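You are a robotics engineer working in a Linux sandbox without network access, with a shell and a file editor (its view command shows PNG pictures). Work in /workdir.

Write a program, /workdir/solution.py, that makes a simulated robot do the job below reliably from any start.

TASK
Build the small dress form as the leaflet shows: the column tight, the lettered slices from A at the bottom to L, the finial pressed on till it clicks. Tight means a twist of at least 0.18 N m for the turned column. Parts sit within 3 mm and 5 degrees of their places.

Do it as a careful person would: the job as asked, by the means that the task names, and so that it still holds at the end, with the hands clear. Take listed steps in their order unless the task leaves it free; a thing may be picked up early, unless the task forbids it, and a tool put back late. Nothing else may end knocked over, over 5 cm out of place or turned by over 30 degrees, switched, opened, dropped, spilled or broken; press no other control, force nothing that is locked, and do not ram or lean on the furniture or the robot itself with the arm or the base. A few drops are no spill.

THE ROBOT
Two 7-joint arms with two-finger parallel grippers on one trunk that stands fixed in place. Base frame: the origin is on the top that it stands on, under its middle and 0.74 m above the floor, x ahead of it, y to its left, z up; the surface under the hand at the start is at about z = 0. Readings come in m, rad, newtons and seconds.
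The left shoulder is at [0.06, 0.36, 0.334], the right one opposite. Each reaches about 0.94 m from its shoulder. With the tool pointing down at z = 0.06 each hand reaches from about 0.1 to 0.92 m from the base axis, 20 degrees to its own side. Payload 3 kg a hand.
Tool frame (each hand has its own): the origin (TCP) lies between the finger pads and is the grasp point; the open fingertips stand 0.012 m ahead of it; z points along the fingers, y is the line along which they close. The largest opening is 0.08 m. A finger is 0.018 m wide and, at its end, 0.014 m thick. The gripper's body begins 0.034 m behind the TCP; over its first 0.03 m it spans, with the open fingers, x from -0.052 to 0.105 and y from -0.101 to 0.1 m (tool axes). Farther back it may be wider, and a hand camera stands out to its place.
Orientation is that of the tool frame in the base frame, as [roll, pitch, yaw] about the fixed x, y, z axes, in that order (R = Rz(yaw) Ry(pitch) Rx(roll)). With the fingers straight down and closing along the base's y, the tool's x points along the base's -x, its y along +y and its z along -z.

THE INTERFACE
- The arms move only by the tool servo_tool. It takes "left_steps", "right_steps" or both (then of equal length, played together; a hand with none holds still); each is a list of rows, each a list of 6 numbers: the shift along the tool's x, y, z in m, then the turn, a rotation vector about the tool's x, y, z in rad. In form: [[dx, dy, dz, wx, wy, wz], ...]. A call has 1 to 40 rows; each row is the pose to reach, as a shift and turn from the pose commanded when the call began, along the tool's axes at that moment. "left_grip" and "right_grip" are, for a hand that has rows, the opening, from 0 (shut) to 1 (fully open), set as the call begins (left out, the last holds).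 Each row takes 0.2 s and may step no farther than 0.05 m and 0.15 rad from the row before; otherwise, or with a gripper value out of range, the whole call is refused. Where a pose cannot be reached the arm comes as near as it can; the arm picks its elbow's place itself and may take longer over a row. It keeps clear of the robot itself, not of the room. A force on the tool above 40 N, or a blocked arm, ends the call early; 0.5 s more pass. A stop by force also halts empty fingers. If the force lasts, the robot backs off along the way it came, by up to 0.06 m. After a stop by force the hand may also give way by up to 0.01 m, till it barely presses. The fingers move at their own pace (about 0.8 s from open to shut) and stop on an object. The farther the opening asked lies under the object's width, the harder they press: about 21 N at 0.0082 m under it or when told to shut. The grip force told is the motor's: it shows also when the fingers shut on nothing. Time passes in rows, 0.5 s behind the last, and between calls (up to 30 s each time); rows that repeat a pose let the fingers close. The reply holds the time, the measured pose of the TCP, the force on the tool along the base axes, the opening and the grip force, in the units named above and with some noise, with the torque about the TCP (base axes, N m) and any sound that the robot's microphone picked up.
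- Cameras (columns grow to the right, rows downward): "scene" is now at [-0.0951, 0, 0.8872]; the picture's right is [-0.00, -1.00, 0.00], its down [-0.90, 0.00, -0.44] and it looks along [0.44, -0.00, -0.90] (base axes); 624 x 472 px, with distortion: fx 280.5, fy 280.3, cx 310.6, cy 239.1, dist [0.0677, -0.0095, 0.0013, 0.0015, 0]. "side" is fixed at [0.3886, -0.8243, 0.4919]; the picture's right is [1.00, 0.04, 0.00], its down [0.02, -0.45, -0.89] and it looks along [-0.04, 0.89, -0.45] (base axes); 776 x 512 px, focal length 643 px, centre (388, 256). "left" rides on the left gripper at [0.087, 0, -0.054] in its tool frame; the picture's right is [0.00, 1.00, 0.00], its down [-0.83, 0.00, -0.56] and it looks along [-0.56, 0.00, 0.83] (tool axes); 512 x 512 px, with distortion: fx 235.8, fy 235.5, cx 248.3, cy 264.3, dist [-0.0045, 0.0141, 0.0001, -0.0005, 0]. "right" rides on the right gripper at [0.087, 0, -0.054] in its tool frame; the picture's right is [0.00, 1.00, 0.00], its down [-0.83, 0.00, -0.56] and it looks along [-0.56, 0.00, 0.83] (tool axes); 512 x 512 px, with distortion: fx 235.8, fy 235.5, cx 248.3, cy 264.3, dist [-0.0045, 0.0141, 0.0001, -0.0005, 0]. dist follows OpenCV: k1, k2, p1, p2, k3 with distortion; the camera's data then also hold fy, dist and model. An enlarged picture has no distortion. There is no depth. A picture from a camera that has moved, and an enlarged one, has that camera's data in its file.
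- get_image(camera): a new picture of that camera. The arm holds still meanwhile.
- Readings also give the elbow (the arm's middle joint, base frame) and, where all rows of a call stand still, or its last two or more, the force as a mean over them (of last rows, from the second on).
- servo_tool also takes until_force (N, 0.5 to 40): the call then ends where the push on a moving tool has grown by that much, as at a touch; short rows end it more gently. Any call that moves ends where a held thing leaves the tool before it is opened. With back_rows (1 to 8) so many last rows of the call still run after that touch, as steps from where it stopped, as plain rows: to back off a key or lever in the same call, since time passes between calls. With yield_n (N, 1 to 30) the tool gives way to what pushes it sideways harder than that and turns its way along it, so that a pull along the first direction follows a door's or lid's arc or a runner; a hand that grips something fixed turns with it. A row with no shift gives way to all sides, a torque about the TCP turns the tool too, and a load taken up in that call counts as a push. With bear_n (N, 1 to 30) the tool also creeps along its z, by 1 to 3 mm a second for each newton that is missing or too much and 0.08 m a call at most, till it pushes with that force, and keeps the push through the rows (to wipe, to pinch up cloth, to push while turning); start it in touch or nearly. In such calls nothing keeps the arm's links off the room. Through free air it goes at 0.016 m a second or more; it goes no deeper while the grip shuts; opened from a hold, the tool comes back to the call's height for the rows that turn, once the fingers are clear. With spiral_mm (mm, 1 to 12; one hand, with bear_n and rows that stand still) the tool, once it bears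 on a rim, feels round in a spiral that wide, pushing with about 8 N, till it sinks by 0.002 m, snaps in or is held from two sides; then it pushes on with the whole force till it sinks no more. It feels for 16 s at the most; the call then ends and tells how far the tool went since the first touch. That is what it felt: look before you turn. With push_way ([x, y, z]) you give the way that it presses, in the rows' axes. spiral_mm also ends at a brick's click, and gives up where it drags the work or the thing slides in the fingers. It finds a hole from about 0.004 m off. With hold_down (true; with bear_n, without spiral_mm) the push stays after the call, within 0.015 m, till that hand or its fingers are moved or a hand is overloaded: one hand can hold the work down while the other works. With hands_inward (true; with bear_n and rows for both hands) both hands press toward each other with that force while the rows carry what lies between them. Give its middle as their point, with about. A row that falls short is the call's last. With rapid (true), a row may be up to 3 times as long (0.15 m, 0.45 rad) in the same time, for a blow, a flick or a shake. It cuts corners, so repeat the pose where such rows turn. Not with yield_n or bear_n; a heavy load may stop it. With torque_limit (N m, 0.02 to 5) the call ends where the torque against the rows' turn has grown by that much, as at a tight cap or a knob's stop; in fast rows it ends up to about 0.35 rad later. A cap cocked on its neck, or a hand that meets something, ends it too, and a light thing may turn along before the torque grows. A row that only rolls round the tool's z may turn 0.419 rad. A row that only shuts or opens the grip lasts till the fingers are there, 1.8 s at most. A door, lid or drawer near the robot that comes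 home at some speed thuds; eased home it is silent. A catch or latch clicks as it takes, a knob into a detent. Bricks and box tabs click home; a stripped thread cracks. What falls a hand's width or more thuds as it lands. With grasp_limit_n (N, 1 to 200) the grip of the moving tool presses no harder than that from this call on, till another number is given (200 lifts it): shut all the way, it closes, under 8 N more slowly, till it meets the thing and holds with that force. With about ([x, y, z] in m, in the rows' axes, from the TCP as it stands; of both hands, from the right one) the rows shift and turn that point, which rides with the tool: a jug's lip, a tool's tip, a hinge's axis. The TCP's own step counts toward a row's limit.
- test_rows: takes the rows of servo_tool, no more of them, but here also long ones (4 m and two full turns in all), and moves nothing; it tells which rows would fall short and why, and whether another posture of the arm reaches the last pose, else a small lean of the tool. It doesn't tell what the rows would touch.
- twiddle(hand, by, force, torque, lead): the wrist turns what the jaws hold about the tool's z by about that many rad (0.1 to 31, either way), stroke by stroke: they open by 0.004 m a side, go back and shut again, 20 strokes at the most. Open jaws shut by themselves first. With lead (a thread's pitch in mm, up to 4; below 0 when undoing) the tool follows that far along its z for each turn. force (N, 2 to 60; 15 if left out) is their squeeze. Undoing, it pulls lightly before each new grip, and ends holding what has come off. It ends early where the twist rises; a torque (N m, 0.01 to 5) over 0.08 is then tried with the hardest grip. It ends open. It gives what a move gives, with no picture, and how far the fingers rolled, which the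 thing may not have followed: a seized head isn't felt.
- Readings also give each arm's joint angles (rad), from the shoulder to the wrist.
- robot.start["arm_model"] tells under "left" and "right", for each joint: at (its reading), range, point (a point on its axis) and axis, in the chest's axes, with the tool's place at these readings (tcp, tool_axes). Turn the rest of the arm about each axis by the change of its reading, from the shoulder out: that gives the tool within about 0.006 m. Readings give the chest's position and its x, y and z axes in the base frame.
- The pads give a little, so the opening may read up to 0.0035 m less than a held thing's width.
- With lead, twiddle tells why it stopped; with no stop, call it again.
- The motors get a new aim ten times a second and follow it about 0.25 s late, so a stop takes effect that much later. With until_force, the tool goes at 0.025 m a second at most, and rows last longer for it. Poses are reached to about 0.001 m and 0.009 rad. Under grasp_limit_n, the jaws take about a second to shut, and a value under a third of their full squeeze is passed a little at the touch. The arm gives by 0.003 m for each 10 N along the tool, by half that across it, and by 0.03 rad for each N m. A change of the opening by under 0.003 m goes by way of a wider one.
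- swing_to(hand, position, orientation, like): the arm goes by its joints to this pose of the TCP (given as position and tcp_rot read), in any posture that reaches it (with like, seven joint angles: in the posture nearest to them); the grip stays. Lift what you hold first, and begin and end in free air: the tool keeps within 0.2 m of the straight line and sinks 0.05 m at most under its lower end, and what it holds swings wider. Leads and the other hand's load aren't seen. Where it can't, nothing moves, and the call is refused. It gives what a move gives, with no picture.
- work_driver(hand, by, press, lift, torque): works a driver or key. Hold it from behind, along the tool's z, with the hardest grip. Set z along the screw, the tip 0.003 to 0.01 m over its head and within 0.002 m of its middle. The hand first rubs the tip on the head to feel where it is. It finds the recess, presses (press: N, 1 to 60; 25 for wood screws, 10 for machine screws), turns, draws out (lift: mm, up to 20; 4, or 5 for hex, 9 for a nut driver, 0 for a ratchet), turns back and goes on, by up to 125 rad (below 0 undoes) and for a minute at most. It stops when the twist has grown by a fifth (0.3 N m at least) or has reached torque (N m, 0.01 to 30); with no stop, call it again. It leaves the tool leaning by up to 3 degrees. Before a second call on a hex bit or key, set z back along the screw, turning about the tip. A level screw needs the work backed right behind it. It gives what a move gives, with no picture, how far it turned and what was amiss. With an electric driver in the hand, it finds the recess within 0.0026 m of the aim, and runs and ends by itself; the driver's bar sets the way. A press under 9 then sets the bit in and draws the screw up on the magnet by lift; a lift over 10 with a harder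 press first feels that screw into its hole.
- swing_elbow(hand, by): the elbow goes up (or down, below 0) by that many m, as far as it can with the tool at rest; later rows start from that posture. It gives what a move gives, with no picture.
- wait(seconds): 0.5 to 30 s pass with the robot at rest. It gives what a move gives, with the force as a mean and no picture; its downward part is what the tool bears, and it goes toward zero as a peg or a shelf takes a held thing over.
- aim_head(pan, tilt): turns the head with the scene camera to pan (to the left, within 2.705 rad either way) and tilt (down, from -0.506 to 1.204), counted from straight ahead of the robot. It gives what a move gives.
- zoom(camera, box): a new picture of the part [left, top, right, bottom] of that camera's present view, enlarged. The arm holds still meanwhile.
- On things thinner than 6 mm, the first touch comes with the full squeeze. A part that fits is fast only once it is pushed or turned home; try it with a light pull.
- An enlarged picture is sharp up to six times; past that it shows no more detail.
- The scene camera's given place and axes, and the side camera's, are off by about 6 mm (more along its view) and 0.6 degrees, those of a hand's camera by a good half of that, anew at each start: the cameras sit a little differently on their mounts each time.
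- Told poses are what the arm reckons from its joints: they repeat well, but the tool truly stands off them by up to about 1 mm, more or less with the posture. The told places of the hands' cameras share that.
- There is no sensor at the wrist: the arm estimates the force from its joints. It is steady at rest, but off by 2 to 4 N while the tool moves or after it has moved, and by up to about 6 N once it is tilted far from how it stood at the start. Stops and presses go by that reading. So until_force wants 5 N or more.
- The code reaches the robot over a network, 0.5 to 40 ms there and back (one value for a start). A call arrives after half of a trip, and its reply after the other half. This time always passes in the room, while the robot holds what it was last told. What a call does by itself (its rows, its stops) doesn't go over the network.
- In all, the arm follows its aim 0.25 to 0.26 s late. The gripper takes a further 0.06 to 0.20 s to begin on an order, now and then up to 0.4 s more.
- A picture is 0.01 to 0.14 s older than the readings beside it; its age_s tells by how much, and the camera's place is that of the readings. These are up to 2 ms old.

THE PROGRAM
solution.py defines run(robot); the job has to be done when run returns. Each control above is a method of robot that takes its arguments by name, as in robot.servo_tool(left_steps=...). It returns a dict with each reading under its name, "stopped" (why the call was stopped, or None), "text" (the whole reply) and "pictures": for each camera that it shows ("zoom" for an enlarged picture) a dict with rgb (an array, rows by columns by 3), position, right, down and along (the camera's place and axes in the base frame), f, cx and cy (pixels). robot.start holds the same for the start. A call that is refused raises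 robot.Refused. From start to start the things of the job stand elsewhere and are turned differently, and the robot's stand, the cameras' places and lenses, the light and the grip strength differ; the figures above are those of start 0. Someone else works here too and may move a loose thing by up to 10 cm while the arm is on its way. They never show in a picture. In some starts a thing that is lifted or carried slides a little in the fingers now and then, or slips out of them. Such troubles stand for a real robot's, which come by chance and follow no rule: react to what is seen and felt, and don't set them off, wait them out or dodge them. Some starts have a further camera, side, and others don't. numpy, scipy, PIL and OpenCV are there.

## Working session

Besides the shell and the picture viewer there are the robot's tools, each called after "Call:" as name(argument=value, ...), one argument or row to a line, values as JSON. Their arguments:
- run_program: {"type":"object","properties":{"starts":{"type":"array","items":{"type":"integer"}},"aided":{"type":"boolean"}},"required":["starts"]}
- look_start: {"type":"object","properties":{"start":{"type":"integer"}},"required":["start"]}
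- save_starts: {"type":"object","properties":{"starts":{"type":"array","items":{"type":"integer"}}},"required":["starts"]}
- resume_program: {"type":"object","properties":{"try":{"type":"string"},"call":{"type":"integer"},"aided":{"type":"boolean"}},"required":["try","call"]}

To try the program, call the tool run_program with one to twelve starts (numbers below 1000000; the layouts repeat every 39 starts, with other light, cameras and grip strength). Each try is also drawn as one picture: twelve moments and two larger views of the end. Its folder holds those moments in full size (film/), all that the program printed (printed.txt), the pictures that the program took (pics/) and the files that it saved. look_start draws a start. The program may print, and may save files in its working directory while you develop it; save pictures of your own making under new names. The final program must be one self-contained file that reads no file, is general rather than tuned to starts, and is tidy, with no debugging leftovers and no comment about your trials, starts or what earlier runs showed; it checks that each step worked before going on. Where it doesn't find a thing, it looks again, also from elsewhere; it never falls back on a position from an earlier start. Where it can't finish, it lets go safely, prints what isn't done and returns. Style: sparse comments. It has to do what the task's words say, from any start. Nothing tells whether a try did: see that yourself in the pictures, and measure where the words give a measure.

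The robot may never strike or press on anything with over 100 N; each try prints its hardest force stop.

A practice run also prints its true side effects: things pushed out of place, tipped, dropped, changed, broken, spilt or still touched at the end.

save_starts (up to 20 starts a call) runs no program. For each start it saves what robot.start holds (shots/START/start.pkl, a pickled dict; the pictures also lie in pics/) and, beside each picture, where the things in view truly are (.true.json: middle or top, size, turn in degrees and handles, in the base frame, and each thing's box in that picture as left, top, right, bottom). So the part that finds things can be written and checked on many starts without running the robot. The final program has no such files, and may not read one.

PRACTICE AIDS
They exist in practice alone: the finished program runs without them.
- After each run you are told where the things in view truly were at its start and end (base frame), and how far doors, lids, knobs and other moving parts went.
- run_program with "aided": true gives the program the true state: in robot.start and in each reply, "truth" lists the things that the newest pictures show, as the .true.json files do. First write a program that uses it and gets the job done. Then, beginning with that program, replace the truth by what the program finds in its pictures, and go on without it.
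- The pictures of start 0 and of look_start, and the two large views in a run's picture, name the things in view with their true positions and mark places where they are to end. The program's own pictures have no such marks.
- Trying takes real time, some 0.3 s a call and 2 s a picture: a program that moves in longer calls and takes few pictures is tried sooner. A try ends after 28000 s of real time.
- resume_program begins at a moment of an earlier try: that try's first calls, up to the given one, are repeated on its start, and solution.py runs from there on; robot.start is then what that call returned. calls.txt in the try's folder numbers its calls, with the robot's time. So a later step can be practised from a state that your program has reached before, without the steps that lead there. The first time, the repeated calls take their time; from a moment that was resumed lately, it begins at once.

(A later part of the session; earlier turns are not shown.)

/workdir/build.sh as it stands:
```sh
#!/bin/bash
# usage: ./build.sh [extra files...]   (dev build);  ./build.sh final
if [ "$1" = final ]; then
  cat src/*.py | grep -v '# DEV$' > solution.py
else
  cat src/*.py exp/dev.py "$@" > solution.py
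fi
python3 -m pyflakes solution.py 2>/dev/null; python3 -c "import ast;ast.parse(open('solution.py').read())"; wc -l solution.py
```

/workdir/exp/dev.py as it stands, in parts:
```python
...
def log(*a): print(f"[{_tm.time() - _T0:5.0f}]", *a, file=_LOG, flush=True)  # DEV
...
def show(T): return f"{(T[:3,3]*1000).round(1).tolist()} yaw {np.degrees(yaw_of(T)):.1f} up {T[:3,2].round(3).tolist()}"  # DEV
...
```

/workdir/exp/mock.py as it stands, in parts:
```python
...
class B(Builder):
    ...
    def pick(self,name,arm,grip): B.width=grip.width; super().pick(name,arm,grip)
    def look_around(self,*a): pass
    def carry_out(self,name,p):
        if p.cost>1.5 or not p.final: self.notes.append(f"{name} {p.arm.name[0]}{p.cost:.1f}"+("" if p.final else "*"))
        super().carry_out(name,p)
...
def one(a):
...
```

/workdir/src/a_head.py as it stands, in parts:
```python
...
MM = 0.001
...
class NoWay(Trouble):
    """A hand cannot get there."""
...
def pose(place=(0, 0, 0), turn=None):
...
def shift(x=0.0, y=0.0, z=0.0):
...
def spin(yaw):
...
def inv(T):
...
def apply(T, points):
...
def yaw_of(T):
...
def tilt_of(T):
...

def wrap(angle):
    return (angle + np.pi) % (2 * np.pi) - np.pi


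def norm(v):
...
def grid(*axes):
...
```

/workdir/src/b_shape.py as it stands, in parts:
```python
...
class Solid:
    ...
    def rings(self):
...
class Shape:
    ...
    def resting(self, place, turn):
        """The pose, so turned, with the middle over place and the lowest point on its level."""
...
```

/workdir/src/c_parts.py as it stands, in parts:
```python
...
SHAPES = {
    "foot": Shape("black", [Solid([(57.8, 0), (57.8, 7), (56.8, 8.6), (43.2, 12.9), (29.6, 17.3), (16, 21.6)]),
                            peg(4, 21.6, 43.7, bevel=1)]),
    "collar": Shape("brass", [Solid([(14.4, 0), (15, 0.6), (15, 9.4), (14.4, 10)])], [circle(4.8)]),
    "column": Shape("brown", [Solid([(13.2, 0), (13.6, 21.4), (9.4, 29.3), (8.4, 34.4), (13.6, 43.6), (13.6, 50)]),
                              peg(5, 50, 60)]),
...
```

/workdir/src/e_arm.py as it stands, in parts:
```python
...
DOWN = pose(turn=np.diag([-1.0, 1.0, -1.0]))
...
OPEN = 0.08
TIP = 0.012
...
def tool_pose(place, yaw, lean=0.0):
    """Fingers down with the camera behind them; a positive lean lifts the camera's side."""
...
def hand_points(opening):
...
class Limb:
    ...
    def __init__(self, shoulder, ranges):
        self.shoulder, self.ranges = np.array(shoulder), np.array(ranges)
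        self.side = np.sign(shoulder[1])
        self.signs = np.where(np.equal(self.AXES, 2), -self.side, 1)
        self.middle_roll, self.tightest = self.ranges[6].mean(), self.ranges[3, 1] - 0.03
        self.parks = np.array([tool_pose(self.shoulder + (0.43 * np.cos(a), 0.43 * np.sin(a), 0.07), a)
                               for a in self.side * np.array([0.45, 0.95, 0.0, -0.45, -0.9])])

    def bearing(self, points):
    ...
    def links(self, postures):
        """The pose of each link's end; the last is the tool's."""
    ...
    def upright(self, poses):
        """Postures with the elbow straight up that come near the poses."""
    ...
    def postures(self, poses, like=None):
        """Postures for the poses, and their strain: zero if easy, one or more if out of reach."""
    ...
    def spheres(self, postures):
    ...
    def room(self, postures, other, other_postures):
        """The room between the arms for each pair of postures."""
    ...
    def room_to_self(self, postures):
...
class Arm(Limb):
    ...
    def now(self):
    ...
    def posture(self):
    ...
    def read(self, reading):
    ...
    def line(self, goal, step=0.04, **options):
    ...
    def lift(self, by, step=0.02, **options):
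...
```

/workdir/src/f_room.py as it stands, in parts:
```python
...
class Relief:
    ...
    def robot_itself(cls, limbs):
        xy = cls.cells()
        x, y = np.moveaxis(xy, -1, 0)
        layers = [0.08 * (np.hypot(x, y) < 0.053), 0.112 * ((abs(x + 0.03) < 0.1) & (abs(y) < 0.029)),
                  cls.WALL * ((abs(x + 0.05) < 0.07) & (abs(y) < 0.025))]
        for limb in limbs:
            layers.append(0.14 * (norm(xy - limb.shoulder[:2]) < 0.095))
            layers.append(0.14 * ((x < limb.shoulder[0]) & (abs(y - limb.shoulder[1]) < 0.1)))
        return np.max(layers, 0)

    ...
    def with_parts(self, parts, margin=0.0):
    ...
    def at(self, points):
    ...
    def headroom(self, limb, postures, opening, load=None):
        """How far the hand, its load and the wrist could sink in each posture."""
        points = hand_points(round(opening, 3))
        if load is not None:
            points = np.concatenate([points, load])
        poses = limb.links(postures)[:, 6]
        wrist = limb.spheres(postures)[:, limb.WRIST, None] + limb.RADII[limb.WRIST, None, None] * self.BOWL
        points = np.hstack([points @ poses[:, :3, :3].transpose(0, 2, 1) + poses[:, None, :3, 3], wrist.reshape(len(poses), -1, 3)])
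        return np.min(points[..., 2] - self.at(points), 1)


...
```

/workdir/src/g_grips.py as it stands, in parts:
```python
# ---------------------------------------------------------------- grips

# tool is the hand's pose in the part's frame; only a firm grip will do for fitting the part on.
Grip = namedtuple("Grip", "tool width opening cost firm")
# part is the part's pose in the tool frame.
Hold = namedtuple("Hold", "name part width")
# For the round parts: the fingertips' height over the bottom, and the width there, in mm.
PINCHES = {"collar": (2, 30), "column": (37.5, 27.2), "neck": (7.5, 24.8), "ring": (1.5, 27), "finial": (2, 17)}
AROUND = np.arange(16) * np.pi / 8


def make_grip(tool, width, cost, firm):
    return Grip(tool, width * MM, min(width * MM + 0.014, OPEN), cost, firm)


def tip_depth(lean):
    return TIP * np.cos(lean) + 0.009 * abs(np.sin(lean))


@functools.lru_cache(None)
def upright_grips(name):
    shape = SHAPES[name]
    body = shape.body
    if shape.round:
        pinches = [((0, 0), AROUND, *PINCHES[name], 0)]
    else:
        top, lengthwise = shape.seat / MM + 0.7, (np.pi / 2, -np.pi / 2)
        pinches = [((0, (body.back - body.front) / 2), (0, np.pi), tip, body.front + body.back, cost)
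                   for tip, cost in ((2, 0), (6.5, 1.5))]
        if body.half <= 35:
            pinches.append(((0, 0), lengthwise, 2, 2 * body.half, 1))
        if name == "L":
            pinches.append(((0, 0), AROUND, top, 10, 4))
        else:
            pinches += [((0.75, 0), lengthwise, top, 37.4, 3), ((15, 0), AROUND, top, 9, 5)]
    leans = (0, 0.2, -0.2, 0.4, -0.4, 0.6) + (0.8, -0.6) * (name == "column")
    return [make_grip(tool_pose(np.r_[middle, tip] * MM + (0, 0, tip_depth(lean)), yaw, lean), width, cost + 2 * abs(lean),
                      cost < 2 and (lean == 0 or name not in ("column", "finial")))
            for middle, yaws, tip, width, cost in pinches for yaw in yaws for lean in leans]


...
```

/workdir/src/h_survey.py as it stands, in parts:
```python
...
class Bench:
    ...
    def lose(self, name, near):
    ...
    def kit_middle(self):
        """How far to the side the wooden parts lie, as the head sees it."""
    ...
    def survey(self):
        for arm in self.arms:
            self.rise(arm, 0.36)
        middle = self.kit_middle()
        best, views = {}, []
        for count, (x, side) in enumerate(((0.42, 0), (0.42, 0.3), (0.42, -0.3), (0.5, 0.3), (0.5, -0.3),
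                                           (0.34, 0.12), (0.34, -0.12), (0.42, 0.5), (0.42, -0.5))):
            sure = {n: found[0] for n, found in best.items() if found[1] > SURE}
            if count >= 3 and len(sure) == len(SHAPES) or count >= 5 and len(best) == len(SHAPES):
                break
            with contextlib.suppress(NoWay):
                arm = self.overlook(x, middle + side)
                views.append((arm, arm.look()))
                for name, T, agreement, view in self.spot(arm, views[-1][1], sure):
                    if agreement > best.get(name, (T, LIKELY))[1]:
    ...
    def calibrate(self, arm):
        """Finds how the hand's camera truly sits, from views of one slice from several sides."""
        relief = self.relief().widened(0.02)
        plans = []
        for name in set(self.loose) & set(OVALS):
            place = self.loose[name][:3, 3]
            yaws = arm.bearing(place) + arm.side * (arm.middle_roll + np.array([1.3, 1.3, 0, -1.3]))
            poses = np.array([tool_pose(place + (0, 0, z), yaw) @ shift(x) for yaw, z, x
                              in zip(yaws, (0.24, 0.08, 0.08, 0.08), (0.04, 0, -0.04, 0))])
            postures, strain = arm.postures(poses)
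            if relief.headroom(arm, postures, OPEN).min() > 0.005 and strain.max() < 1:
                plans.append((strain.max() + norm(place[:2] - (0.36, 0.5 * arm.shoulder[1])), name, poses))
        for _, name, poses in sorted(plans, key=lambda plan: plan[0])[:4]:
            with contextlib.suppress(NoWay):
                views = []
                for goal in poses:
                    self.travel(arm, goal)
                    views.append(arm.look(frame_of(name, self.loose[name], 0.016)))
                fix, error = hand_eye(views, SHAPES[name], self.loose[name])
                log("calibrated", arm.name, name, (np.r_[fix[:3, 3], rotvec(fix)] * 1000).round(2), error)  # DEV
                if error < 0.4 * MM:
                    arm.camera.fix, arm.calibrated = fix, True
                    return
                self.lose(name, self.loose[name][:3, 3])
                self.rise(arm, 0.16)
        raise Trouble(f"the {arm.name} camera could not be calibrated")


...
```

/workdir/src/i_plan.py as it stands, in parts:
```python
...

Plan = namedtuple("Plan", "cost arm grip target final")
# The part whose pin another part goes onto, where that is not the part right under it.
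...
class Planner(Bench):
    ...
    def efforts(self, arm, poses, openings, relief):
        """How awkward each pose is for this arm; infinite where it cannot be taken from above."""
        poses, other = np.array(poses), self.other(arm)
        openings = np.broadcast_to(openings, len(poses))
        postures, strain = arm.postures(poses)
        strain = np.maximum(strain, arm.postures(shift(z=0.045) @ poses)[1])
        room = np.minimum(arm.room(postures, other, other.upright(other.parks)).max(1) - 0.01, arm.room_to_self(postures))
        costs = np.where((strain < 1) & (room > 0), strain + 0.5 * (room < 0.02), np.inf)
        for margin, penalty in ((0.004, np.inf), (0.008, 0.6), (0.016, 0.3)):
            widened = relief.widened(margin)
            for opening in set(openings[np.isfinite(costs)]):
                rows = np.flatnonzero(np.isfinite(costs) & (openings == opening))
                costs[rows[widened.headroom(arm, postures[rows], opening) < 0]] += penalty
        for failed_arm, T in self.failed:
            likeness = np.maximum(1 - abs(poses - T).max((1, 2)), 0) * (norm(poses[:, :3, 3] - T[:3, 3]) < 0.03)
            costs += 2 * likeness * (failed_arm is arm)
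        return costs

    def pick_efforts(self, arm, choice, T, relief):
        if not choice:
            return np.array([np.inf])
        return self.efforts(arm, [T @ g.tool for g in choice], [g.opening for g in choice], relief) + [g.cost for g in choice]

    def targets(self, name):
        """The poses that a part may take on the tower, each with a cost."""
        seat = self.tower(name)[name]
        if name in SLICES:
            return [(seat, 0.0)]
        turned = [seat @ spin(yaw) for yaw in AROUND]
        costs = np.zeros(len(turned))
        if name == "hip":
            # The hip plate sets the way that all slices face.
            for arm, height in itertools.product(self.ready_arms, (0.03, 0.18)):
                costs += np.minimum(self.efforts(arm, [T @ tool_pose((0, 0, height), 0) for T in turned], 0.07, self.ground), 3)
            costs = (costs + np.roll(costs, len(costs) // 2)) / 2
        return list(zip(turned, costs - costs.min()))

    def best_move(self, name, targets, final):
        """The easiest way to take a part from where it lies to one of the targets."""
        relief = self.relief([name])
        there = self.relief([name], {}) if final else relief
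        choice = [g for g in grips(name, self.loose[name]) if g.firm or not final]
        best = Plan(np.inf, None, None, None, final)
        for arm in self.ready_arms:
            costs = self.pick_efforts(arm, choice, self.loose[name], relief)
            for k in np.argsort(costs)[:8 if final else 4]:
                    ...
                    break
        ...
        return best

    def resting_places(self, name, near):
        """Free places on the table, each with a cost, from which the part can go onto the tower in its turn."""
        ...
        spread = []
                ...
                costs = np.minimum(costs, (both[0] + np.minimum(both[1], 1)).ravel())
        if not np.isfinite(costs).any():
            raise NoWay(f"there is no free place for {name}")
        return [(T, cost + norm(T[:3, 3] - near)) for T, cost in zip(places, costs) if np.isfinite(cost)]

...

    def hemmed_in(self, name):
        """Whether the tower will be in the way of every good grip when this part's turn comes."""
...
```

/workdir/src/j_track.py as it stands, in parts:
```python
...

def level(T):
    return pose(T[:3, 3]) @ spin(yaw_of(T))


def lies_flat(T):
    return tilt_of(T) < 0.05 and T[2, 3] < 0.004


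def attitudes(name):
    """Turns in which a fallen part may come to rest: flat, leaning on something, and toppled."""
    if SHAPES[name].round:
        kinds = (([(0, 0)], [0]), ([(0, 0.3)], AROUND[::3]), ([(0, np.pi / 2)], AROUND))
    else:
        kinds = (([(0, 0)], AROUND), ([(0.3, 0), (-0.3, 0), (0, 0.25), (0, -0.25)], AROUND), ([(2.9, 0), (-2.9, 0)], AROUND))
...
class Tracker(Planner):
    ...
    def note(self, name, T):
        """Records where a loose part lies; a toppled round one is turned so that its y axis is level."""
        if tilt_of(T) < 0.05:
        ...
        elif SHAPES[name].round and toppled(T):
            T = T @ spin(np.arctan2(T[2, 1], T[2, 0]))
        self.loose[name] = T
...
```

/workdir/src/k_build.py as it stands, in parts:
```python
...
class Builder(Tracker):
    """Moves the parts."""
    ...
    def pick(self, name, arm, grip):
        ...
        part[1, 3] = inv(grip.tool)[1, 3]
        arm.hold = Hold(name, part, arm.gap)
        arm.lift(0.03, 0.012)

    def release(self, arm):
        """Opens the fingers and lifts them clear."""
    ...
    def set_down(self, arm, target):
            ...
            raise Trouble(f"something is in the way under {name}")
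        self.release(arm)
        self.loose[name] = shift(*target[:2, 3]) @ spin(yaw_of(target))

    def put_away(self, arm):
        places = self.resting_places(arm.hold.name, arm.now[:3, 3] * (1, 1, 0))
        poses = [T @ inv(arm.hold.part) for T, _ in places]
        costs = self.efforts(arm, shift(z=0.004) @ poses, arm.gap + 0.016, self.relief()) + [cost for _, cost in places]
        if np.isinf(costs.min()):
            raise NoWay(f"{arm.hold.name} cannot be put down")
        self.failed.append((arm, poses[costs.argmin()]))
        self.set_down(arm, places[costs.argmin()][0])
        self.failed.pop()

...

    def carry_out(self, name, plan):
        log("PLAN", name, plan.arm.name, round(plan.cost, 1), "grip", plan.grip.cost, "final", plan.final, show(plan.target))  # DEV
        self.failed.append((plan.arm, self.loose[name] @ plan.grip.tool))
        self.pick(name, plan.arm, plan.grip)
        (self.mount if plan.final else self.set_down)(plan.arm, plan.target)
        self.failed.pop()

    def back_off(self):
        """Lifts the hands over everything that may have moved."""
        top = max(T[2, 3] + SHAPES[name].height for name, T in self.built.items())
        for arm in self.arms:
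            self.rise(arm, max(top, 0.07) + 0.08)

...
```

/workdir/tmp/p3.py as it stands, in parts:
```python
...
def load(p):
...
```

```bash
cd /workdir && cat lg.sh mkresume.py exp/lib.py; grep -h "measure" runs/012*start1*/log.txt | sed -n '40,52p' | cut -c1-230
```

```text
#!/bin/bash
# usage: lg.sh RUN [grep-pattern] : compact log
grep -v '   patch\|calibration view' runs/$1/log.txt | sed 's/: the force on the tool changed by as much.*/ FORCE/; s/ M \[[^]]*\]//; s/  */ /g; s/, / /g' | grep -E "${2:-.}" | cut -c1-${W:-230}
#!/usr/bin/env python3
"""mkresume.py RUN TIME [extra.py]: builds solution.py that resumes from the checkpoint nearest to TIME; prints the call number."""
import sys, glob, pickle, zlib, base64, subprocess
run, t = sys.argv[1], float(sys.argv[2])
f = min(glob.glob(f'runs/{run}/ck_*.pkl'), key=lambda f: abs(float(f.split('ck_')[1][:-4]) - t))
t = float(f.split('ck_')[1][:-4])
calls = [l.split() for l in open(f'runs/{run}/calls.txt')]
call = min((c for c in calls if c[3] != 'zoom'), key=lambda c: abs(float(c[1]) - t))
blob = base64.b64encode(zlib.compress(open(f, 'rb').read(), 9)).decode()
open('tmp/resume.py', 'w').write(f'''
def restore(robot):
    import base64, zlib
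    s = _pk.loads(zlib.decompress(base64.b64decode("{blob}")))
    spy(robot)
    if "left_position" not in robot.start or "right_position" not in robot.start:
        robot.start.update(robot.wait(seconds=0.5))
    robot.start.setdefault("pictures", {{}})
    robot.start.setdefault("arm_model", {{n: dict(point=[a["shoulder"] - robot.start["chest position"]], range=a["ranges"]) for n, a in zip(HANDS, s["arms"])}})
    b = Builder(robot)
    b.ground = Relief(s.pop("heights"))
    for arm, a in zip(b.arms, s.pop("arms")):
        arm.camera.fix, arm.offsets, arm.calibrated, arm.aim = a["fix"], a["offsets"], a["calibrated"], a["aim"]
        arm.hold = a["hold"] and Hold(*a["hold"])
    vars(b).update(s)
    return b
def run(robot):
    b = restore(robot)
    try:
        b.assemble()
    except Trouble as trouble:
        print(trouble)
    print("real", round(_tm.time() - _T0), "cpu", round(_tm.process_time()))
''')
subprocess.run(['./build.sh', 'tmp/resume.py'] + sys.argv[3:])
print('checkpoint', t, 'call', call)
import glob, os
os.chdir('/workdir')
_src=''.join(open(f).read() for f in sorted(glob.glob('src/*.py')))
exec('\n'.join(l for l in _src.split('\n') if not l.endswith('# DEV')))
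import pickle
np.set_printoptions(suppress=True, linewidth=200)
def mkview(rgb,f,c,T):
    v=View(dict(rgb=rgb,f=f,cx=c[0],cy=c[1],right=T[:3,0],down=T[:3,1],along=T[:3,2],position=T[:3,3]),np.eye(4)); return v
def draw(view,shape,T,hidden=None,gain=1.0):
    im=np.ascontiguousarray(np.clip(view.rgb[...,::-1]*gain,0,255).astype(np.uint8))
    for u,v in outline(view,shape,T,hidden)[1]: cv2.circle(im,(int(round(u*16)),int(round(v*16))),12,(0,255,255),-1,cv2.LINE_AA,4)
    return im
def six(T): return (np.r_[T[:3,3], rotvec(T)]*1000).round(1).tolist()
[  430]    measure 38 A 0.62 [319.6, 118.9, 140.1] yaw -157.4 up [0.002, -0.007, 1.0] moved [-0.0, -0.1, 0.0, -7.7, 4.8, -2.1] TRUE [([0.32, 0.117, 0.15], -157.0, 0, [0.14, 0.16])]
[  441]    measure 39 hip 0.66 [371.2, 139.0, 81.1] yaw -157.9 up [-0.003, 0.0, 1.0] moved [-0.2, -0.0, -0.2, 1.3, 2.3, 0.4] TRUE [([0.371, 0.138, 0.092], -157.0, 0, [0.082, 0.103])]
[  442]    measure 40 A 0.61 [320.3, 118.7, 139.9] yaw -157.9 up [0.0, 0.0, 1.0] moved [-0.3, -0.3, -0.1, 0.9, -1.8, 0.2] TRUE [([0.321, 0.117, 0.15], -157.0, 1, [0.139, 0.16])]
[  454]    measure 41 A 0.7 [371.2, 138.8, 96.7] yaw -157.8 up [-0.008, -0.003, 1.0] moved [0.0, 0.2, 0.6, -0.2, 8.3, 1.5] TRUE [([0.371, 0.138, 0.106], -157.0, 0, [0.096, 0.116])]
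[  464]    measure 42 B 0.58 [117.5, -109.5, -0.2] yaw -137.2 up [0.0, 0.002, 1.0] moved [-0.7, 3.0, 0.2, -2.8, -7.3, -0.4] TRUE [([0.119, -0.111, 0.01], -137.0, 0, [0.0, 0.02])]
[  467]    measure 43 B 0.52 [117.3, -109.8, 0.3] yaw -137.2 up [0.005, -0.003, 1.0] moved [0.4, 0.0, 0.5, -5.5, -1.6, 1.7] TRUE [([0.119, -0.111, 0.01], -137.0, 0, [0.0, 0.02])]
[  478]    measure 44 B 0.55 [271.1, -126.1, 45.8] yaw -135.4 up [-0.014, 0.005, 1.0] moved [-0.3, 0.9, 0.8, 8.8, 7.4, -8.5] TRUE [([0.272, -0.127, 0.055], -135.0, 0, [0.045, 0.065])]
[  480]    measure 45 B 0.56 [271.1, -126.3, 45.9] yaw -136.2 up [-0.018, 0.002, 1.0] moved [-0.2, 1.0, 0.9, 9.2, 13.0, -21.3] TRUE [([0.272, -0.127, 0.055], -135.0, 0, [0.045, 0.065])]
[  502]    measure 46 B 0.8 [269.8, -125.4, 0.2] yaw -133.6 up [-0.004, -0.002, 1.0] moved [-0.3, -0.6, 0.2, 1.7, 4.4, 24.0] TRUE [([0.271, -0.127, 0.01], -134.0, 0, [0.0, 0.02])]
[  506]    measure 47 B 0.73 [269.6, -125.4, 0.2] yaw -133.6 up [-0.002, -0.004, 1.0] moved [0.1, -0.1, -0.0, -0.8, 4.3, 0.5] TRUE [([0.271, -0.127, 0.01], -134.0, 0, [0.0, 0.02])]
[  518]    measure 48 A 0.5 [371.9, 139.4, 97.0] yaw -157.6 up [-0.004, -0.002, 1.0] moved [-0.9, -0.1, 2.3, -0.3, 4.5, 5.0] TRUE [([0.371, 0.138, 0.106], -157.0, 0, [0.096, 0.116])]
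[  519]    measure 49 B 0.7 [371.5, 139.5, 182.3] yaw -157.6 up [-0.001, -0.009, 1.0] moved [-1.1, -0.0, 0.2, -5.2, 6.4, -0.8] TRUE [([0.372, 0.137, 0.192], -158.0, 0, [0.182, 0.202])]
[  531]    measure 50 B 0.74 [371.0, 139.1, 109.4] yaw -157.7 up [-0.006, -0.001, 1.0] moved [1.0, -0.1, -0.2, 1.0, 6.1, -1.3] TRUE [([0.371, 0.137, 0.119], -158.0, 0, [0.109, 0.129])]
```

```bash
cd /workdir && python3 exp/drift.py 012_start0 012_start1; for r in 012_start0 012_start1; do python3 - <<EOF
import pickle,re
t=pickle.load(open('runs/$r/truth.pkl','rb'))
print([(x['name'][-5:],x['centre']) for x in t])
L=open('runs/$r/log.txt').read()
print(re.findall(r'stroke.*',L)[-1])
EOF
done; ls runs/012_start0 | grep -v '^m\|^ck'
```

```text
012_start0 hip 0.4,0.5,0.0; A -0.4,0.2,0.1; B 0.2,-0.2,-0.3; C 0.3,0.6,-0.2; D -0.6,-0.6,0.0; E 0.5,0.2,0.0; F 0.1,0.1,0.0; G 0.5,-0.6,0.3; H 0.3,0.5,0.2; I -0.1,0.4,0.1; J 0.2,0.0,-0.2; K 0.7,-0.1,-0.1; L 0.4,0.4,-0.1; neck 0.1,-0.6,0.0; ring 0.3,-0.3,-0.0; finial 0.8,0.1,0.0 sum [3.7 0.6]
012_start1 hip 0.4,0.1,-0.0; A 0.0,-0.2,0.1; B -0.9,-0.3,-0.1; C 0.0,0.2,0.0; D 0.5,-0.2,-0.1; E 0.6,-0.3,0.4; F -0.2,-0.5,0.2; G -0.1,0.7,-0.1; H -0.5,0.0,0.3; I 0.1,0.0,-0.1; J 0.2,0.2,0.0; K 52.3,20.7,0.7; L 0.2,0.1,0.1; neck -0.2,-0.5,0.0; ring 0.6,0.9,0.0; finial -1.6,-0.3,0.0 sum [51.4 20.6]
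[(' foot', [0.386, 0.032, 0.022]), ('ollar', [0.387, 0.032, 0.027]), ('plate', [0.386, 0.031, 0.092]), ('slice', [0.386, 0.031, 0.106]), ('slice', [0.386, 0.03, 0.119]), ('slice', [0.386, 0.031, 0.132]), ('slice', [0.386, 0.031, 0.145]), ('slice', [0.387, 0.033, 0.158]), ('slice', [0.387, 0.033, 0.171]), ('slice', [0.387, 0.034, 0.184]), ('slice', [0.387, 0.035, 0.197]), ('slice', [0.388, 0.037, 0.21]), ('slice', [0.388, 0.034, 0.223]), ('slice', [0.388, 0.032, 0.236]), ('slice', [0.388, 0.031, 0.25]), (' neck', [0.388, 0.032, 0.271])]
stroke 0.15 of 4.4 proud 0.1 TRUE [([0.386, 0.032, 0.022], -92.0, 0, [0.0, 0.044])]
[(' foot', [0.371, 0.14, 0.022]), ('ollar', [0.371, 0.14, 0.027]), ('plate', [0.371, 0.138, 0.092]), ('slice', [0.372, 0.138, 0.106]), ('slice', [0.372, 0.137, 0.119]), ('slice', [0.372, 0.138, 0.132]), ('slice', [0.372, 0.139, 0.145]), ('slice', [0.372, 0.14, 0.158]), ('slice', [0.372, 0.141, 0.171]), ('slice', [0.372, 0.141, 0.184]), ('slice', [0.371, 0.142, 0.197]), ('slice', [0.371, 0.144, 0.21]), ('slice', [0.372, 0.141, 0.223]), ('slice', [0.374, 0.138, 0.236]), ('slice', [0.374, 0.138, 0.25]), (' neck', [0.374, 0.139, 0.271])]
stroke 0.05 of 4.4 proud 0.6 TRUE [([0.371, 0.14, 0.022], -81.0, 0, [0.0, 0.044])]
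calls.txt
film
film.png
log.txt
pics
printed.txt
solution.py
survey.pkl
truth.pkl
```

```bash
cd /workdir && rm -rf old/src_ctx3 && cp -r src old/src_ctx3 && python3 - <<'EOF'
import re
def sub(f,a,b,n=1):
    s=open(f).read(); assert s.count(a)>=1,(f,a); open(f,'w').write(s.replace(a,b) if n==0 else s.replace(a,b,n))
sub('src/f_room.py','< 0.095))','< 0.075))')
sub('src/f_room.py','''        points = hand_points(round(opening, 3))
        if load is not None:
            points = np.concatenate([points, load])
        poses = limb.links(postures)[:, 6]
        wrist = limb.spheres(postures)[:, limb.WRIST, None] + limb.RADII[limb.WRIST, None, None] * self.BOWL
        points = np.hstack([points @ poses[:, :3, :3].transpose(0, 2, 1) + poses[:, None, :3, 3], wrist.reshape(len(poses), -1, 3)])
        return np.min(points[..., 2] - self.at(points), 1)
''','''        hand = hand_points(round(opening, 3))
        points = hand if load is None else np.concatenate([hand, load])
        poses = limb.links(postures)[:, 6]
        wrist = limb.spheres(postures)[:, limb.WRIST, None] + limb.RADII[limb.WRIST, None, None] * self.BOWL
        points = np.hstack([points @ poses[:, :3, :3].transpose(0, 2, 1) + poses[:, None, :3, 3], wrist.reshape(len(poses), -1, 3)])
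        floor = self.at(points)
        # The robot keeps its hands well away from the bases of its arms.
        x, y, _ = np.moveaxis(points[:, :len(hand)], -1, 0)
        floor[np.nonzero(np.hypot(x - limb.shoulder[0], abs(y) - abs(limb.shoulder[1])) < 0.102)] = 0.16
        return np.min(points[..., 2] - floor, 1)
''')
open('src/g_grips.py','w').write('''# ---------------------------------------------------------------- grips

# What a grip is good for; each use includes those before it.
DRAG, CARRY, MOUNT = range(3)
# tool is the hand's pose in the part's frame.
Grip = namedtuple("Grip", "tool width opening cost use")
# part is the part's pose in the tool frame.
Hold = namedtuple("Hold", "name part width")
# A place to squeeze, with the fingertips' height over the part's bottom; lengths in mm.
Pinch = namedtuple("Pinch", "middle yaws tip width cost")
AROUND = np.arange(16) * np.pi / 8
LEANS = (0, 0.2, -0.2, 0.4, -0.4, -0.5, 0.6, -0.7, 0.85, 1.0)
ROUND_PINCHES = {"collar": [(2, 30, 0)], "column": [(37.5, 27.2, 0), (12, 27.2, 1)], "neck": [(7.5, 24.8, 0), (23, 6, 2.5)],
                 "ring": [(1.5, 27, 0)], "finial": [(2, 17, 0), (7, 17, 1)]}
# Where a toppled round part is taken, in mm from its bottom.
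WAISTS = {"collar": 5, "column": 19, "neck": 16.5, "ring": 4, "finial": 14}
LYING = pose(turn=(0, np.pi / 2, 0))


def make_grip(tool, width, cost, use):
    return Grip(tool, width * MM, min(width * MM + 0.014, OPEN), cost, use)


def tip_depth(lean):
    return TIP * np.cos(lean) + 0.009 * abs(np.sin(lean))


def pinches(name):
    shape = SHAPES[name]
    if shape.round:
        return [Pinch((0, 0), AROUND, *pinch) for pinch in ROUND_PINCHES[name]]
    body, top, lengthwise = shape.body, shape.seat / MM + 0.7, (np.pi / 2, -np.pi / 2)
    found = [Pinch((0, (body.back - body.front) / 2), (0, np.pi), tip, body.front + body.back, cost)
             for tip, cost in ((2, 0), (6.5, 1.5))]
    if body.half <= 35:
        found.append(Pinch((0, 0), lengthwise, 2, 2 * body.half, 1))
    if name == "L":
        return found + [Pinch((0, 0), AROUND, top, 10, 3)]
    return found + [Pinch((0.75, 0), lengthwise, top, 37.4, 3), Pinch((15, 0), AROUND, top, 9, 4), Pinch((-15, 0), AROUND, top, 6, 5)]


@functools.lru_cache(None)
def upright_grips(name):
    found = []
    for pinch in pinches(name):
        for yaw, lean in itertools.product(pinch.yaws, LEANS):
            tool = tool_pose(np.r_[pinch.middle, pinch.tip] * MM + (0, 0, tip_depth(lean)), yaw, lean)
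            cost = pinch.cost + 2 * abs(lean)
            found.append(make_grip(tool, pinch.width, cost, MOUNT if pinch.cost < 2 else CARRY))
            for share in (0.22, 0.44) * (abs(lean) >= 0.5):
                short = np.sign(lean) * share * pinch.width * MM * spin(yaw)[:3, 0]
                found.append(make_grip(pose(short) @ tool, pinch.width, cost + 4 * share, DRAG))
    return found


@functools.lru_cache(None)
def toppled_grips(name):
    if name not in WAISTS:
        return []
    return [make_grip(inv(LYING) @ tool_pose((WAISTS[name] * MM, 0, max(0.002 + tip_depth(lean) - SHAPES[name].radius, 0)), yaw, lean),
                      ROUND_PINCHES[name][0][1], 1, MOUNT if WAISTS[name] > 10 else CARRY)
            for yaw, lean in itertools.product((0, np.pi), LEANS)]


def toppled(T):
    return tilt_of(T) > 0.8


def grips(name, T):
    """The ways to take a part that lies at T."""
    return toppled_grips(name) if toppled(T) else upright_grips(name)


''')
EOF
python3 - <<'EOF'
exec(open('/workdir/exp/lib.py').read())
for n in ('collar','column','A','E','L','neck'): print(n,len(upright_grips(n)))
EOF
```

```text
collar 320
column 640
A 760
E 800
L 440
neck 640
```

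```bash
cd /workdir && cat > exp/sub.py <<'EOF'
def sub(f,a,b):
    f='/workdir/src/'+[x for x in __import__('os').listdir('/workdir/src') if x.startswith(f)][0]
    s=open(f).read(); assert s.count(a)==1,(f,s.count(a),a); open(f,'w').write(s.replace(a,b))
def cut(f,a,b,new):
    """replace from the start of a up to (not including) b"""
    f='/workdir/src/'+[x for x in __import__('os').listdir('/workdir/src') if x.startswith(f)][0]
    s=open(f).read(); assert s.count(a)==1,(f,s.count(a),a); i=s.index(a); j=s.index(b,i+1) if b else len(s)
    open(f,'w').write(s[:i]+new+s[j:])
EOF
python3 - <<'EOF'
exec(open('/workdir/exp/sub.py').read())
cut('g','def toppled_grips','def toppled(T)','''def toppled_grips(name):
    """Grips for a round part on its side, or a plate on its face."""
    shape, pinch = SHAPES[name], pinches(name)[0]
    found = []
    for yaw, lean in itertools.product((0, np.pi), LEANS):
        height = 0.003 + tip_depth(lean)
        if shape.round:
            place = (WAISTS[name] * MM, 0, max(height - pinch.width * MM / 2, 0))
            tool = pose(turn=(0, -np.pi / 2, 0)) @ tool_pose(place, yaw, lean)
        else:
            tool = pose((0, 0, shape.rim), (0, np.pi, 0)) @ tool_pose((0, pinch.middle[1] * MM, height), yaw, lean)
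        slant = tilt_of(tool @ DOWN)
        found.append(make_grip(tool, pinch.width, 2 * slant, MOUNT if slant < 1.15 and shape.rim > 0.015 else CARRY))
    return found


''')
sub('g','LYING = pose(turn=(0, np.pi / 2, 0))\n','')
sub('j','T = T @ spin(np.arctan2(T[2, 1], T[2, 0]))','T = T @ spin(np.arctan2(-T[2, 1], -T[2, 0]))')
sub('j','so that its y axis is level','so that its x axis points down')
sub('i','"cost arm grip target final")','"cost arm grip target use")\nNO_PLAN = Plan(np.inf, None, None, None, None)')
cut('i','    def pick_efforts','    def targets','''    def pick_efforts(self, arm, choice, T, relief):
        return self.efforts(arm, [T @ g.tool for g in choice], [g.opening for g in choice], relief) + [g.cost for g in choice]

''')
sub('i','''        room = np.minimum(arm.room(postures, other, other.upright(other.parks)).max(1) - 0.01, arm.room_to_self(postures))
        costs = np.where((strain < 1) & (room > 0), strain + 0.5 * (room < 0.02), np.inf)
''','''        room = np.minimum(arm.room(postures, other, other.upright(other.parks)).max(1), arm.room_to_self(postures))
        costs = np.where((strain < 1) & (room > 0), strain + np.maximum(1 - room / 0.035, 0), np.inf)
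''')
sub('e','np.array([0.45, 0.95, 0.0, -0.45, -0.9])','np.array([0.45, 0.95, 1.4, 0.0, -0.45, -0.9])')
cut('i','    def best_move','    def resting_places','''    def best_move(self, name, targets, use):
        """The easiest way to take a part from where it lies to one of the targets."""
        relief = self.relief([name])
        there = self.relief([name], {}).with_parts(self.built) if use == MOUNT else relief
        choice = [g for g in grips(name, self.loose[name]) if g.use >= use]
        best = NO_PLAN
        for arm in self.ready_arms if choice and targets else ():
            costs = self.pick_efforts(arm, choice, self.loose[name], relief)
            for k in np.argsort(costs)[:8]:
                if costs[k] + min(cost for _, cost in targets) >= best.cost:
                    break
                poses = np.array([T @ choice[k].tool for T in [self.loose[name]] + [T for T, _ in targets]])
                rolls = arm.upright(poses)[:, 6]
                totals = (costs[k] + self.efforts(arm, poses[1:], choice[k].opening, there)
                          + 0.05 * abs(rolls[1:] - rolls[0]) + [cost for _, cost in targets])
                if totals.min() < best.cost:
                    best = Plan(totals.min(), arm, choice[k], targets[totals.argmin()][0], use)
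        return best

''')
cut('i','        if not np.isfinite(costs).any():\n            raise NoWay(f"there is no free','    def hemmed_in','''        places = [(T, cost + norm(T[:3, 3] - near)) for T, cost in zip(places, costs) if np.isfinite(cost)]
        return sorted(places, key=lambda place: place[1])

    def detour(self, name):
        """A move to a better place on the table. A toppled part is let go so that it falls upright."""
        shape, places = SHAPES[name], self.resting_places(name, self.loose[name][:3, 3])
        if toppled(self.loose[name]):
            steepest = np.arctan(2 * shape.radius / shape.seat) - 0.3
            places = [(shape.resting(T[:3, 3] + (0, 0, drop), spin(yaw_of(T)) @ pose(turn=(0, share * steepest, 0))),
                       cost + abs(share) + 60 * drop) for T, cost in places[:32]
                      for share, drop in grid((0, 0.5, -0.5, 0.8, -0.8, 1, -1), (0, 0.012, 0.024) if shape.rim < 0.015 else (0,))]
        return self.best_move(name, places, CARRY)

    def drag(self, name):
        """A pull over the table, out of a corner where no grip would lift the part."""
        T, relief = self.loose[name], self.relief([name])
        rim = apply(T, SHAPES[name].body.rings()[0])
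        corners = [arm.shoulder[:2] for arm in self.arms] + [np.zeros(2), self.built["foot"][:2, 3]]
        targets = []
        for yaw in AROUND if lies_flat(T) else ():
            for distance in (0.01, 0.02, 0.03, 0.045, 0.06):
                move = distance * spin(yaw)[:3, 0]
                if relief.at(rim + move).any():
                    break
                gain = norm(T[:2, 3] + move[:2] - corners).min() - norm(T[:2, 3] - corners).min()
                if gain > 0.012:
                    targets.append((pose(move) @ T, 30 * (0.06 - gain)))
        return self.best_move(name, targets, DRAG)

    def plan(self, name):
        plan = self.best_move(name, self.targets(name), MOUNT)
        for other_way, extra in ((self.detour, 2), (self.drag, 3)):
            if plan.cost > extra + 0.5:
                other = other_way(name)
                plan = min(plan, other._replace(cost=other.cost + extra), key=lambda p: p.cost)
        if plan.arm is None:
            raise NoWay(f"no hand can get at {name}")
        return plan

''')
cut('j','def level(T)','def attitudes','')
sub('a','def wrap(angle)','''def level(T):
    return pose(T[:3, 3]) @ spin(yaw_of(T))


def lies_flat(T):
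    return tilt_of(T) < 0.05 and T[2, 3] < 0.004


def toppled(T):
    return tilt_of(T) > 0.8


def wrap(angle)''')
sub('g','''def toppled(T):
    return tilt_of(T) > 0.8


''','')
sub('h','''        middle = self.kit_middle()
''','''        middle = self.kit_middle()
        # The head's bracket turns with it.
        self.robot.aim_head(pan=0.0, tilt=1.1)
''')
sub('k','''        arm.hold = Hold(name, part, arm.gap)
        arm.lift(0.03, 0.012)
''','''        arm.hold = Hold(name, part, arm.gap)
''')
cut('k','    def carry_out','    def back_off','''    def carry_out(self, name, plan):
        log("PLAN", name, plan.arm.name, round(plan.cost, 1), "grip", round(plan.grip.cost, 1), "lean", round(tilt_of(self.loose[name] @ plan.grip.tool @ DOWN), 2), "use", plan.use, show(plan.target))  # DEV
        self.failed.append((plan.arm, self.loose[name] @ plan.grip.tool))
        self.pick(name, plan.arm, plan.grip)
        if plan.use == DRAG:
            self.pull(plan.arm, plan.target)
        else:
            plan.arm.lift(0.03, 0.012)
            (self.mount if plan.use == MOUNT else self.set_down)(plan.arm, plan.target)
        self.failed.pop()

''')
sub('k','''        self.release(arm)
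        self.loose[name] = shift(*target[:2, 3]) @ spin(yaw_of(target))
''','''        self.release(arm)
        if lies_flat(target):
            self.loose[name] = target
        else:
            self.lose(name, target[:3, 3])

    def pull(self, arm, target):
        name, part, _ = arm.hold
        arm.line(shift(*(target - arm.now @ part)[:2, 3], MM) @ arm.now, 0.005, until_force=10)
        self.loose[name] = shift(*(arm.now @ part)[:2, 3]) @ spin(yaw_of(target))
        self.release(arm)
''')
sub('k','''        poses = [T @ inv(arm.hold.part) for T, _ in places]
        costs = self.efforts(arm, shift(z=0.004) @ poses, arm.gap + 0.016, self.relief()) + [cost for _, cost in places]
        if np.isinf(costs.min()):
''','''        poses = [T @ inv(arm.hold.part) for T, _ in places]
        if not places:
            raise NoWay(f"there is no free place for {arm.hold.name}")
        costs = self.efforts(arm, shift(z=0.004) @ poses, arm.gap + 0.016, self.relief()) + [cost for _, cost in places]
        if np.isinf(costs.min()):
''')
EOF
sed -i 's/if p.cost>1.5 or not p.final: self.notes.append(f"{name} {p.arm.name\[0\]}{p.cost:.1f}"+("" if p.final else "\*"))/if p.cost>1.5 or p.use<2: self.notes.append(f"{name} {p.arm.name[0]}{p.cost:.1f}\/{tilt_of(self.loose[name]@p.grip.tool@DOWN):.1f}"+["D","*",""][p.use])/' exp/mock.py; time V=1 OMP_NUM_THREADS=1 python3 exp/mock.py 0 3 4 10 13 15 16 21 25 28 30 31 33
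```

```text
3r ok sw121 C r2.9/0.8 [C: the right hand has no clear way] C l4.6/0.8*
4r ok sw117 D r0.1/0.0* hip l5.6/0.2* G l2.1/0.2 H r6.4/0.8D [K: the right hand has no clear way] neck l5.6/0.9D neck l1.5/0.6
10 ok sw132 hip r0.1/0.0* [B: the right hand was stopped on its way] B l1.6/0.4 C r8.0/0.4* I r1.5/0.2 neck l2.1/0.8
13 ok sw125 L r0.2/0.0* B l5.6/0.5D D r6.3/0.4* ring r1.8/0.6
15 ok sw158 G r1.2/0.0* hip l6.1/0.2* A l5.3/0.0* [I: the left hand was stopped on its way] neck r1.6/0.5 [ring: the left hand was stopped on its way]x2
16 ok sw113 A r0.1/0.0* [C: the left hand was stopped on its way]
21 ok sw121 hip l5.1/0.0* F r2.3/0.2 G l1.7/0.4 K l2.6/0.8
25 FAIL neck [0.169 0.396] -70 foot [ 0.32 -0.02] sw109 collar l2.5/0.5 column r1.8/0.8 hip l5.8/0.2* A l6.0/0.0* B l5.7/0.2* [C: the right hand has no clear way] C l2.0/0.6 D l2.5/0.4 H l3.7/0.9 [neck: no hand can get at neck]x9
28 ok sw115 D r0.1/0.0* H r6.6/0.8D H l2.4/0.4 I l5.1/0.0* L r1.9/0.2
30 ok sw133 L r1.1/0.0* finial r1.6/0.2* [collar: the right hand was stopped on its way] hip l5.8/0.2* B r4.7/0.8* C r2.0/0.5 E l1.8/0.2
31 FAIL collar [ 0.174 -0.391] -44 foot [ 0.38  -0.172] sw0 [collar: no hand can get at collar]x9
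33 ok sw127 G r0.6/0.0* B r2.4/0.5 F r1.7/0.0 H r6.1/0.8D
real	1m55.722s
user	3m29.281s
sys	0m8.685s
```

```bash
cd /workdir && python3 - <<'EOF'
exec(open('/workdir/exp/sub.py').read())
sub('g','0.85, 1.0)','0.85, 1.0, 1.15)')
sub('g','[(7.5, 24.8, 0), (23, 6, 2.5)]','[(7.5, 24.8, 0), (12, 24.4, 1), (23, 6, 2.5)]')
sub('i','''        plan = self.best_move(name, self.targets(name), MOUNT)
''','''        place = self.loose[name][:3, 3]
        if SHAPES[name].round and lies_flat(self.loose[name]):
            self.loose[name] = pose(place) @ spin(self.arms[int(place[1] < 0)].bearing(place))
        plan = self.best_move(name, self.targets(name), MOUNT)
''')
EOF
cat > exp/dbg.py <<'EOF'
import sys; sys.path.insert(0,'/workdir/exp')
from mock import *
import traceback
old=B.step
def step(self,name):
    try: Builder.step(self,name)
    except Trouble as t:
        tb=traceback.extract_tb(t.__traceback__)
        print(name,t,[(f.name,f.line[:50]) for f in tb[3:-1]])
        f=t.__traceback__
        while f.tb_next: f=f.tb_next
        L=f.tb_frame.f_locals
        a=L.get('arm',L.get('self'))
        if 'goal' in L:
            g=L['goal']; print('   now',a.now[:3,3].round(3),round(tilt_of(a.now@DOWN),2),a.posture.round(2),'goal',g[:3,3].round(3),round(tilt_of(g@DOWN),2),a.postures([g])[0].round(2),a.hold and a.hold.name)
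            if 'stops_over' in L: print('   stops',len(L['stops_over'](a.now,a.posture)),len(L['stops_over'](g,None)))
        raise
B.step=step
for k in sys.argv[2:]: print(one((int(k),int(sys.argv[1]))))
EOF
(OMP_NUM_THREADS=1 python3 exp/dbg.py 0 3 4 10 31 > tmp/d1.txt &  OMP_NUM_THREADS=1 python3 exp/dbg.py 0 15 25 30 > tmp/d2.txt; wait); cat tmp/d1.txt tmp/d2.txt | uniq | cut -c1-260
```

```text
C the right hand has no clear way [('carry_out', ''), ('pick', 'def pick(self,name,arm,grip): B.width=grip.width; '), ('pick', ''), ('travel', '')]
   now [ 0.133 -0.784  0.404] 0.0 [-1.4  -0.4  -0.    2.3  -0.    1.24  0.  ] goal [0.196 0.389 0.053] 0.84 [[0.9  1.18 0.52 1.18 0.45 0.94 1.23]] None
   stops 11 11
3r ok sw121 C r2.9/0.8 C l4.6/0.8*
K the right hand has no clear way [('carry_out', ''), ('pick', 'def pick(self,name,arm,grip): B.width=grip.width; '), ('pick', ''), ('travel', '')]
   now [0.36  0.104 0.257] 0.0 [ 0.99  0.1   0.01  2.15 -0.    0.9   0.21] goal [0.136 0.166 0.054] 0.0 [[ 1.43  0.46 -0.    2.27 -0.    0.41 -1.08]] None
   stops 11 0
4r ok sw123 D r0.1/0.0* hip l5.6/0.2* G l2.1/0.2 H r6.4/0.8D neck l3.0/1.0
B the right hand was stopped on its way [('carry_out', ''), ('pick', 'def pick(self,name,arm,grip): B.width=grip.width; '), ('pick', ''), ('go', '')]
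   now [ 0.105 -0.115  0.054] 0.2 [ 2.78 -0.74 -1.74  2.95 -1.49  0.93  0.11] goal [ 0.105 -0.115  0.038] 0.2 [[ 1.37  0.11 -0.1   3.   -0.92  0.21 -0.17]] None
10 ok sw132 hip r0.1/0.0* B l1.6/0.4 C r8.0/0.4* I r1.5/0.2 neck l2.0/0.8
collar no hand can get at collar []
31 FAIL collar [ 0.174 -0.391] -15 foot [ 0.38  -0.172] sw0 
I the left hand was stopped on its way [('carry_out', ''), ('pick', 'def pick(self,name,arm,grip): B.width=grip.width; '), ('pick', ''), ('travel', ''), ('go', '')]
   now [0.369 0.371 0.089] 0.0 [-0.03 -0.06 -0.    3.   -0.    0.21 -0.23] goal [0.355 0.37  0.054] 0.0 [[ 0.32  0.1  -0.22  3.    0.44  0.05 -0.53]] None
ring the left hand was stopped on its way [('carry_out', ''), ('pick', 'def pick(self,name,arm,grip): B.width=grip.width; '), ('pick', ''), ('travel', ''), ('go', '')]
   now [0.133 0.048 0.186] 0.0 [ 1.34 -0.44 -0.    2.95 -0.    0.63 -1.57] goal [0.12  0.104 0.042] 0.0 [[ 1.2   0.15 -0.15  3.   -1.03 -0.03 -0.83]] None
ring the left hand was stopped on its way [('carry_out', ''), ('pick', 'def pick(self,name,arm,grip): B.width=grip.width; '), ('pick', ''), ('go', '')]
   now [0.12  0.104 0.042] 0.0 [ 2.82 -0.56 -1.96  2.93 -1.61  0.52 -2.47] goal [0.12  0.104 0.026] 0.0 [[ 1.56  0.26 -0.45  3.   -0.86 -0.14 -2.89]] None
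15 ok sw150 G r1.2/0.0* hip l6.1/0.2* A l5.3/0.0* neck r1.6/0.5
C the right hand has no clear way [('carry_out', ''), ('pick', 'def pick(self,name,arm,grip): B.width=grip.width; '), ('pick', ''), ('travel', '')]
   now [ 0.133 -0.784  0.404] 0.0 [-1.4  -0.4  -0.    2.3  -0.    1.24  0.  ] goal [0.237 0.311 0.054] 0.0 [[ 1.31  0.82  0.    1.58 -0.    0.74 -1.78]] None
   stops 11 11
25 ok sw134 collar l2.5/0.5 column r1.7/0.8 hip l5.8/0.2* A l6.0/0.0* B l5.7/0.2* C l2.0/0.6 D l2.5/0.4 H l3.7/0.9 neck l6.9/1.0D neck r1.9/0.5 finial l1.6/0.5
30 ok sw125 L r1.1/0.0* finial r1.6/0.2* hip l5.8/0.2* B r4.7/0.8* C r2.0/0.5 E l1.8/0.2
```

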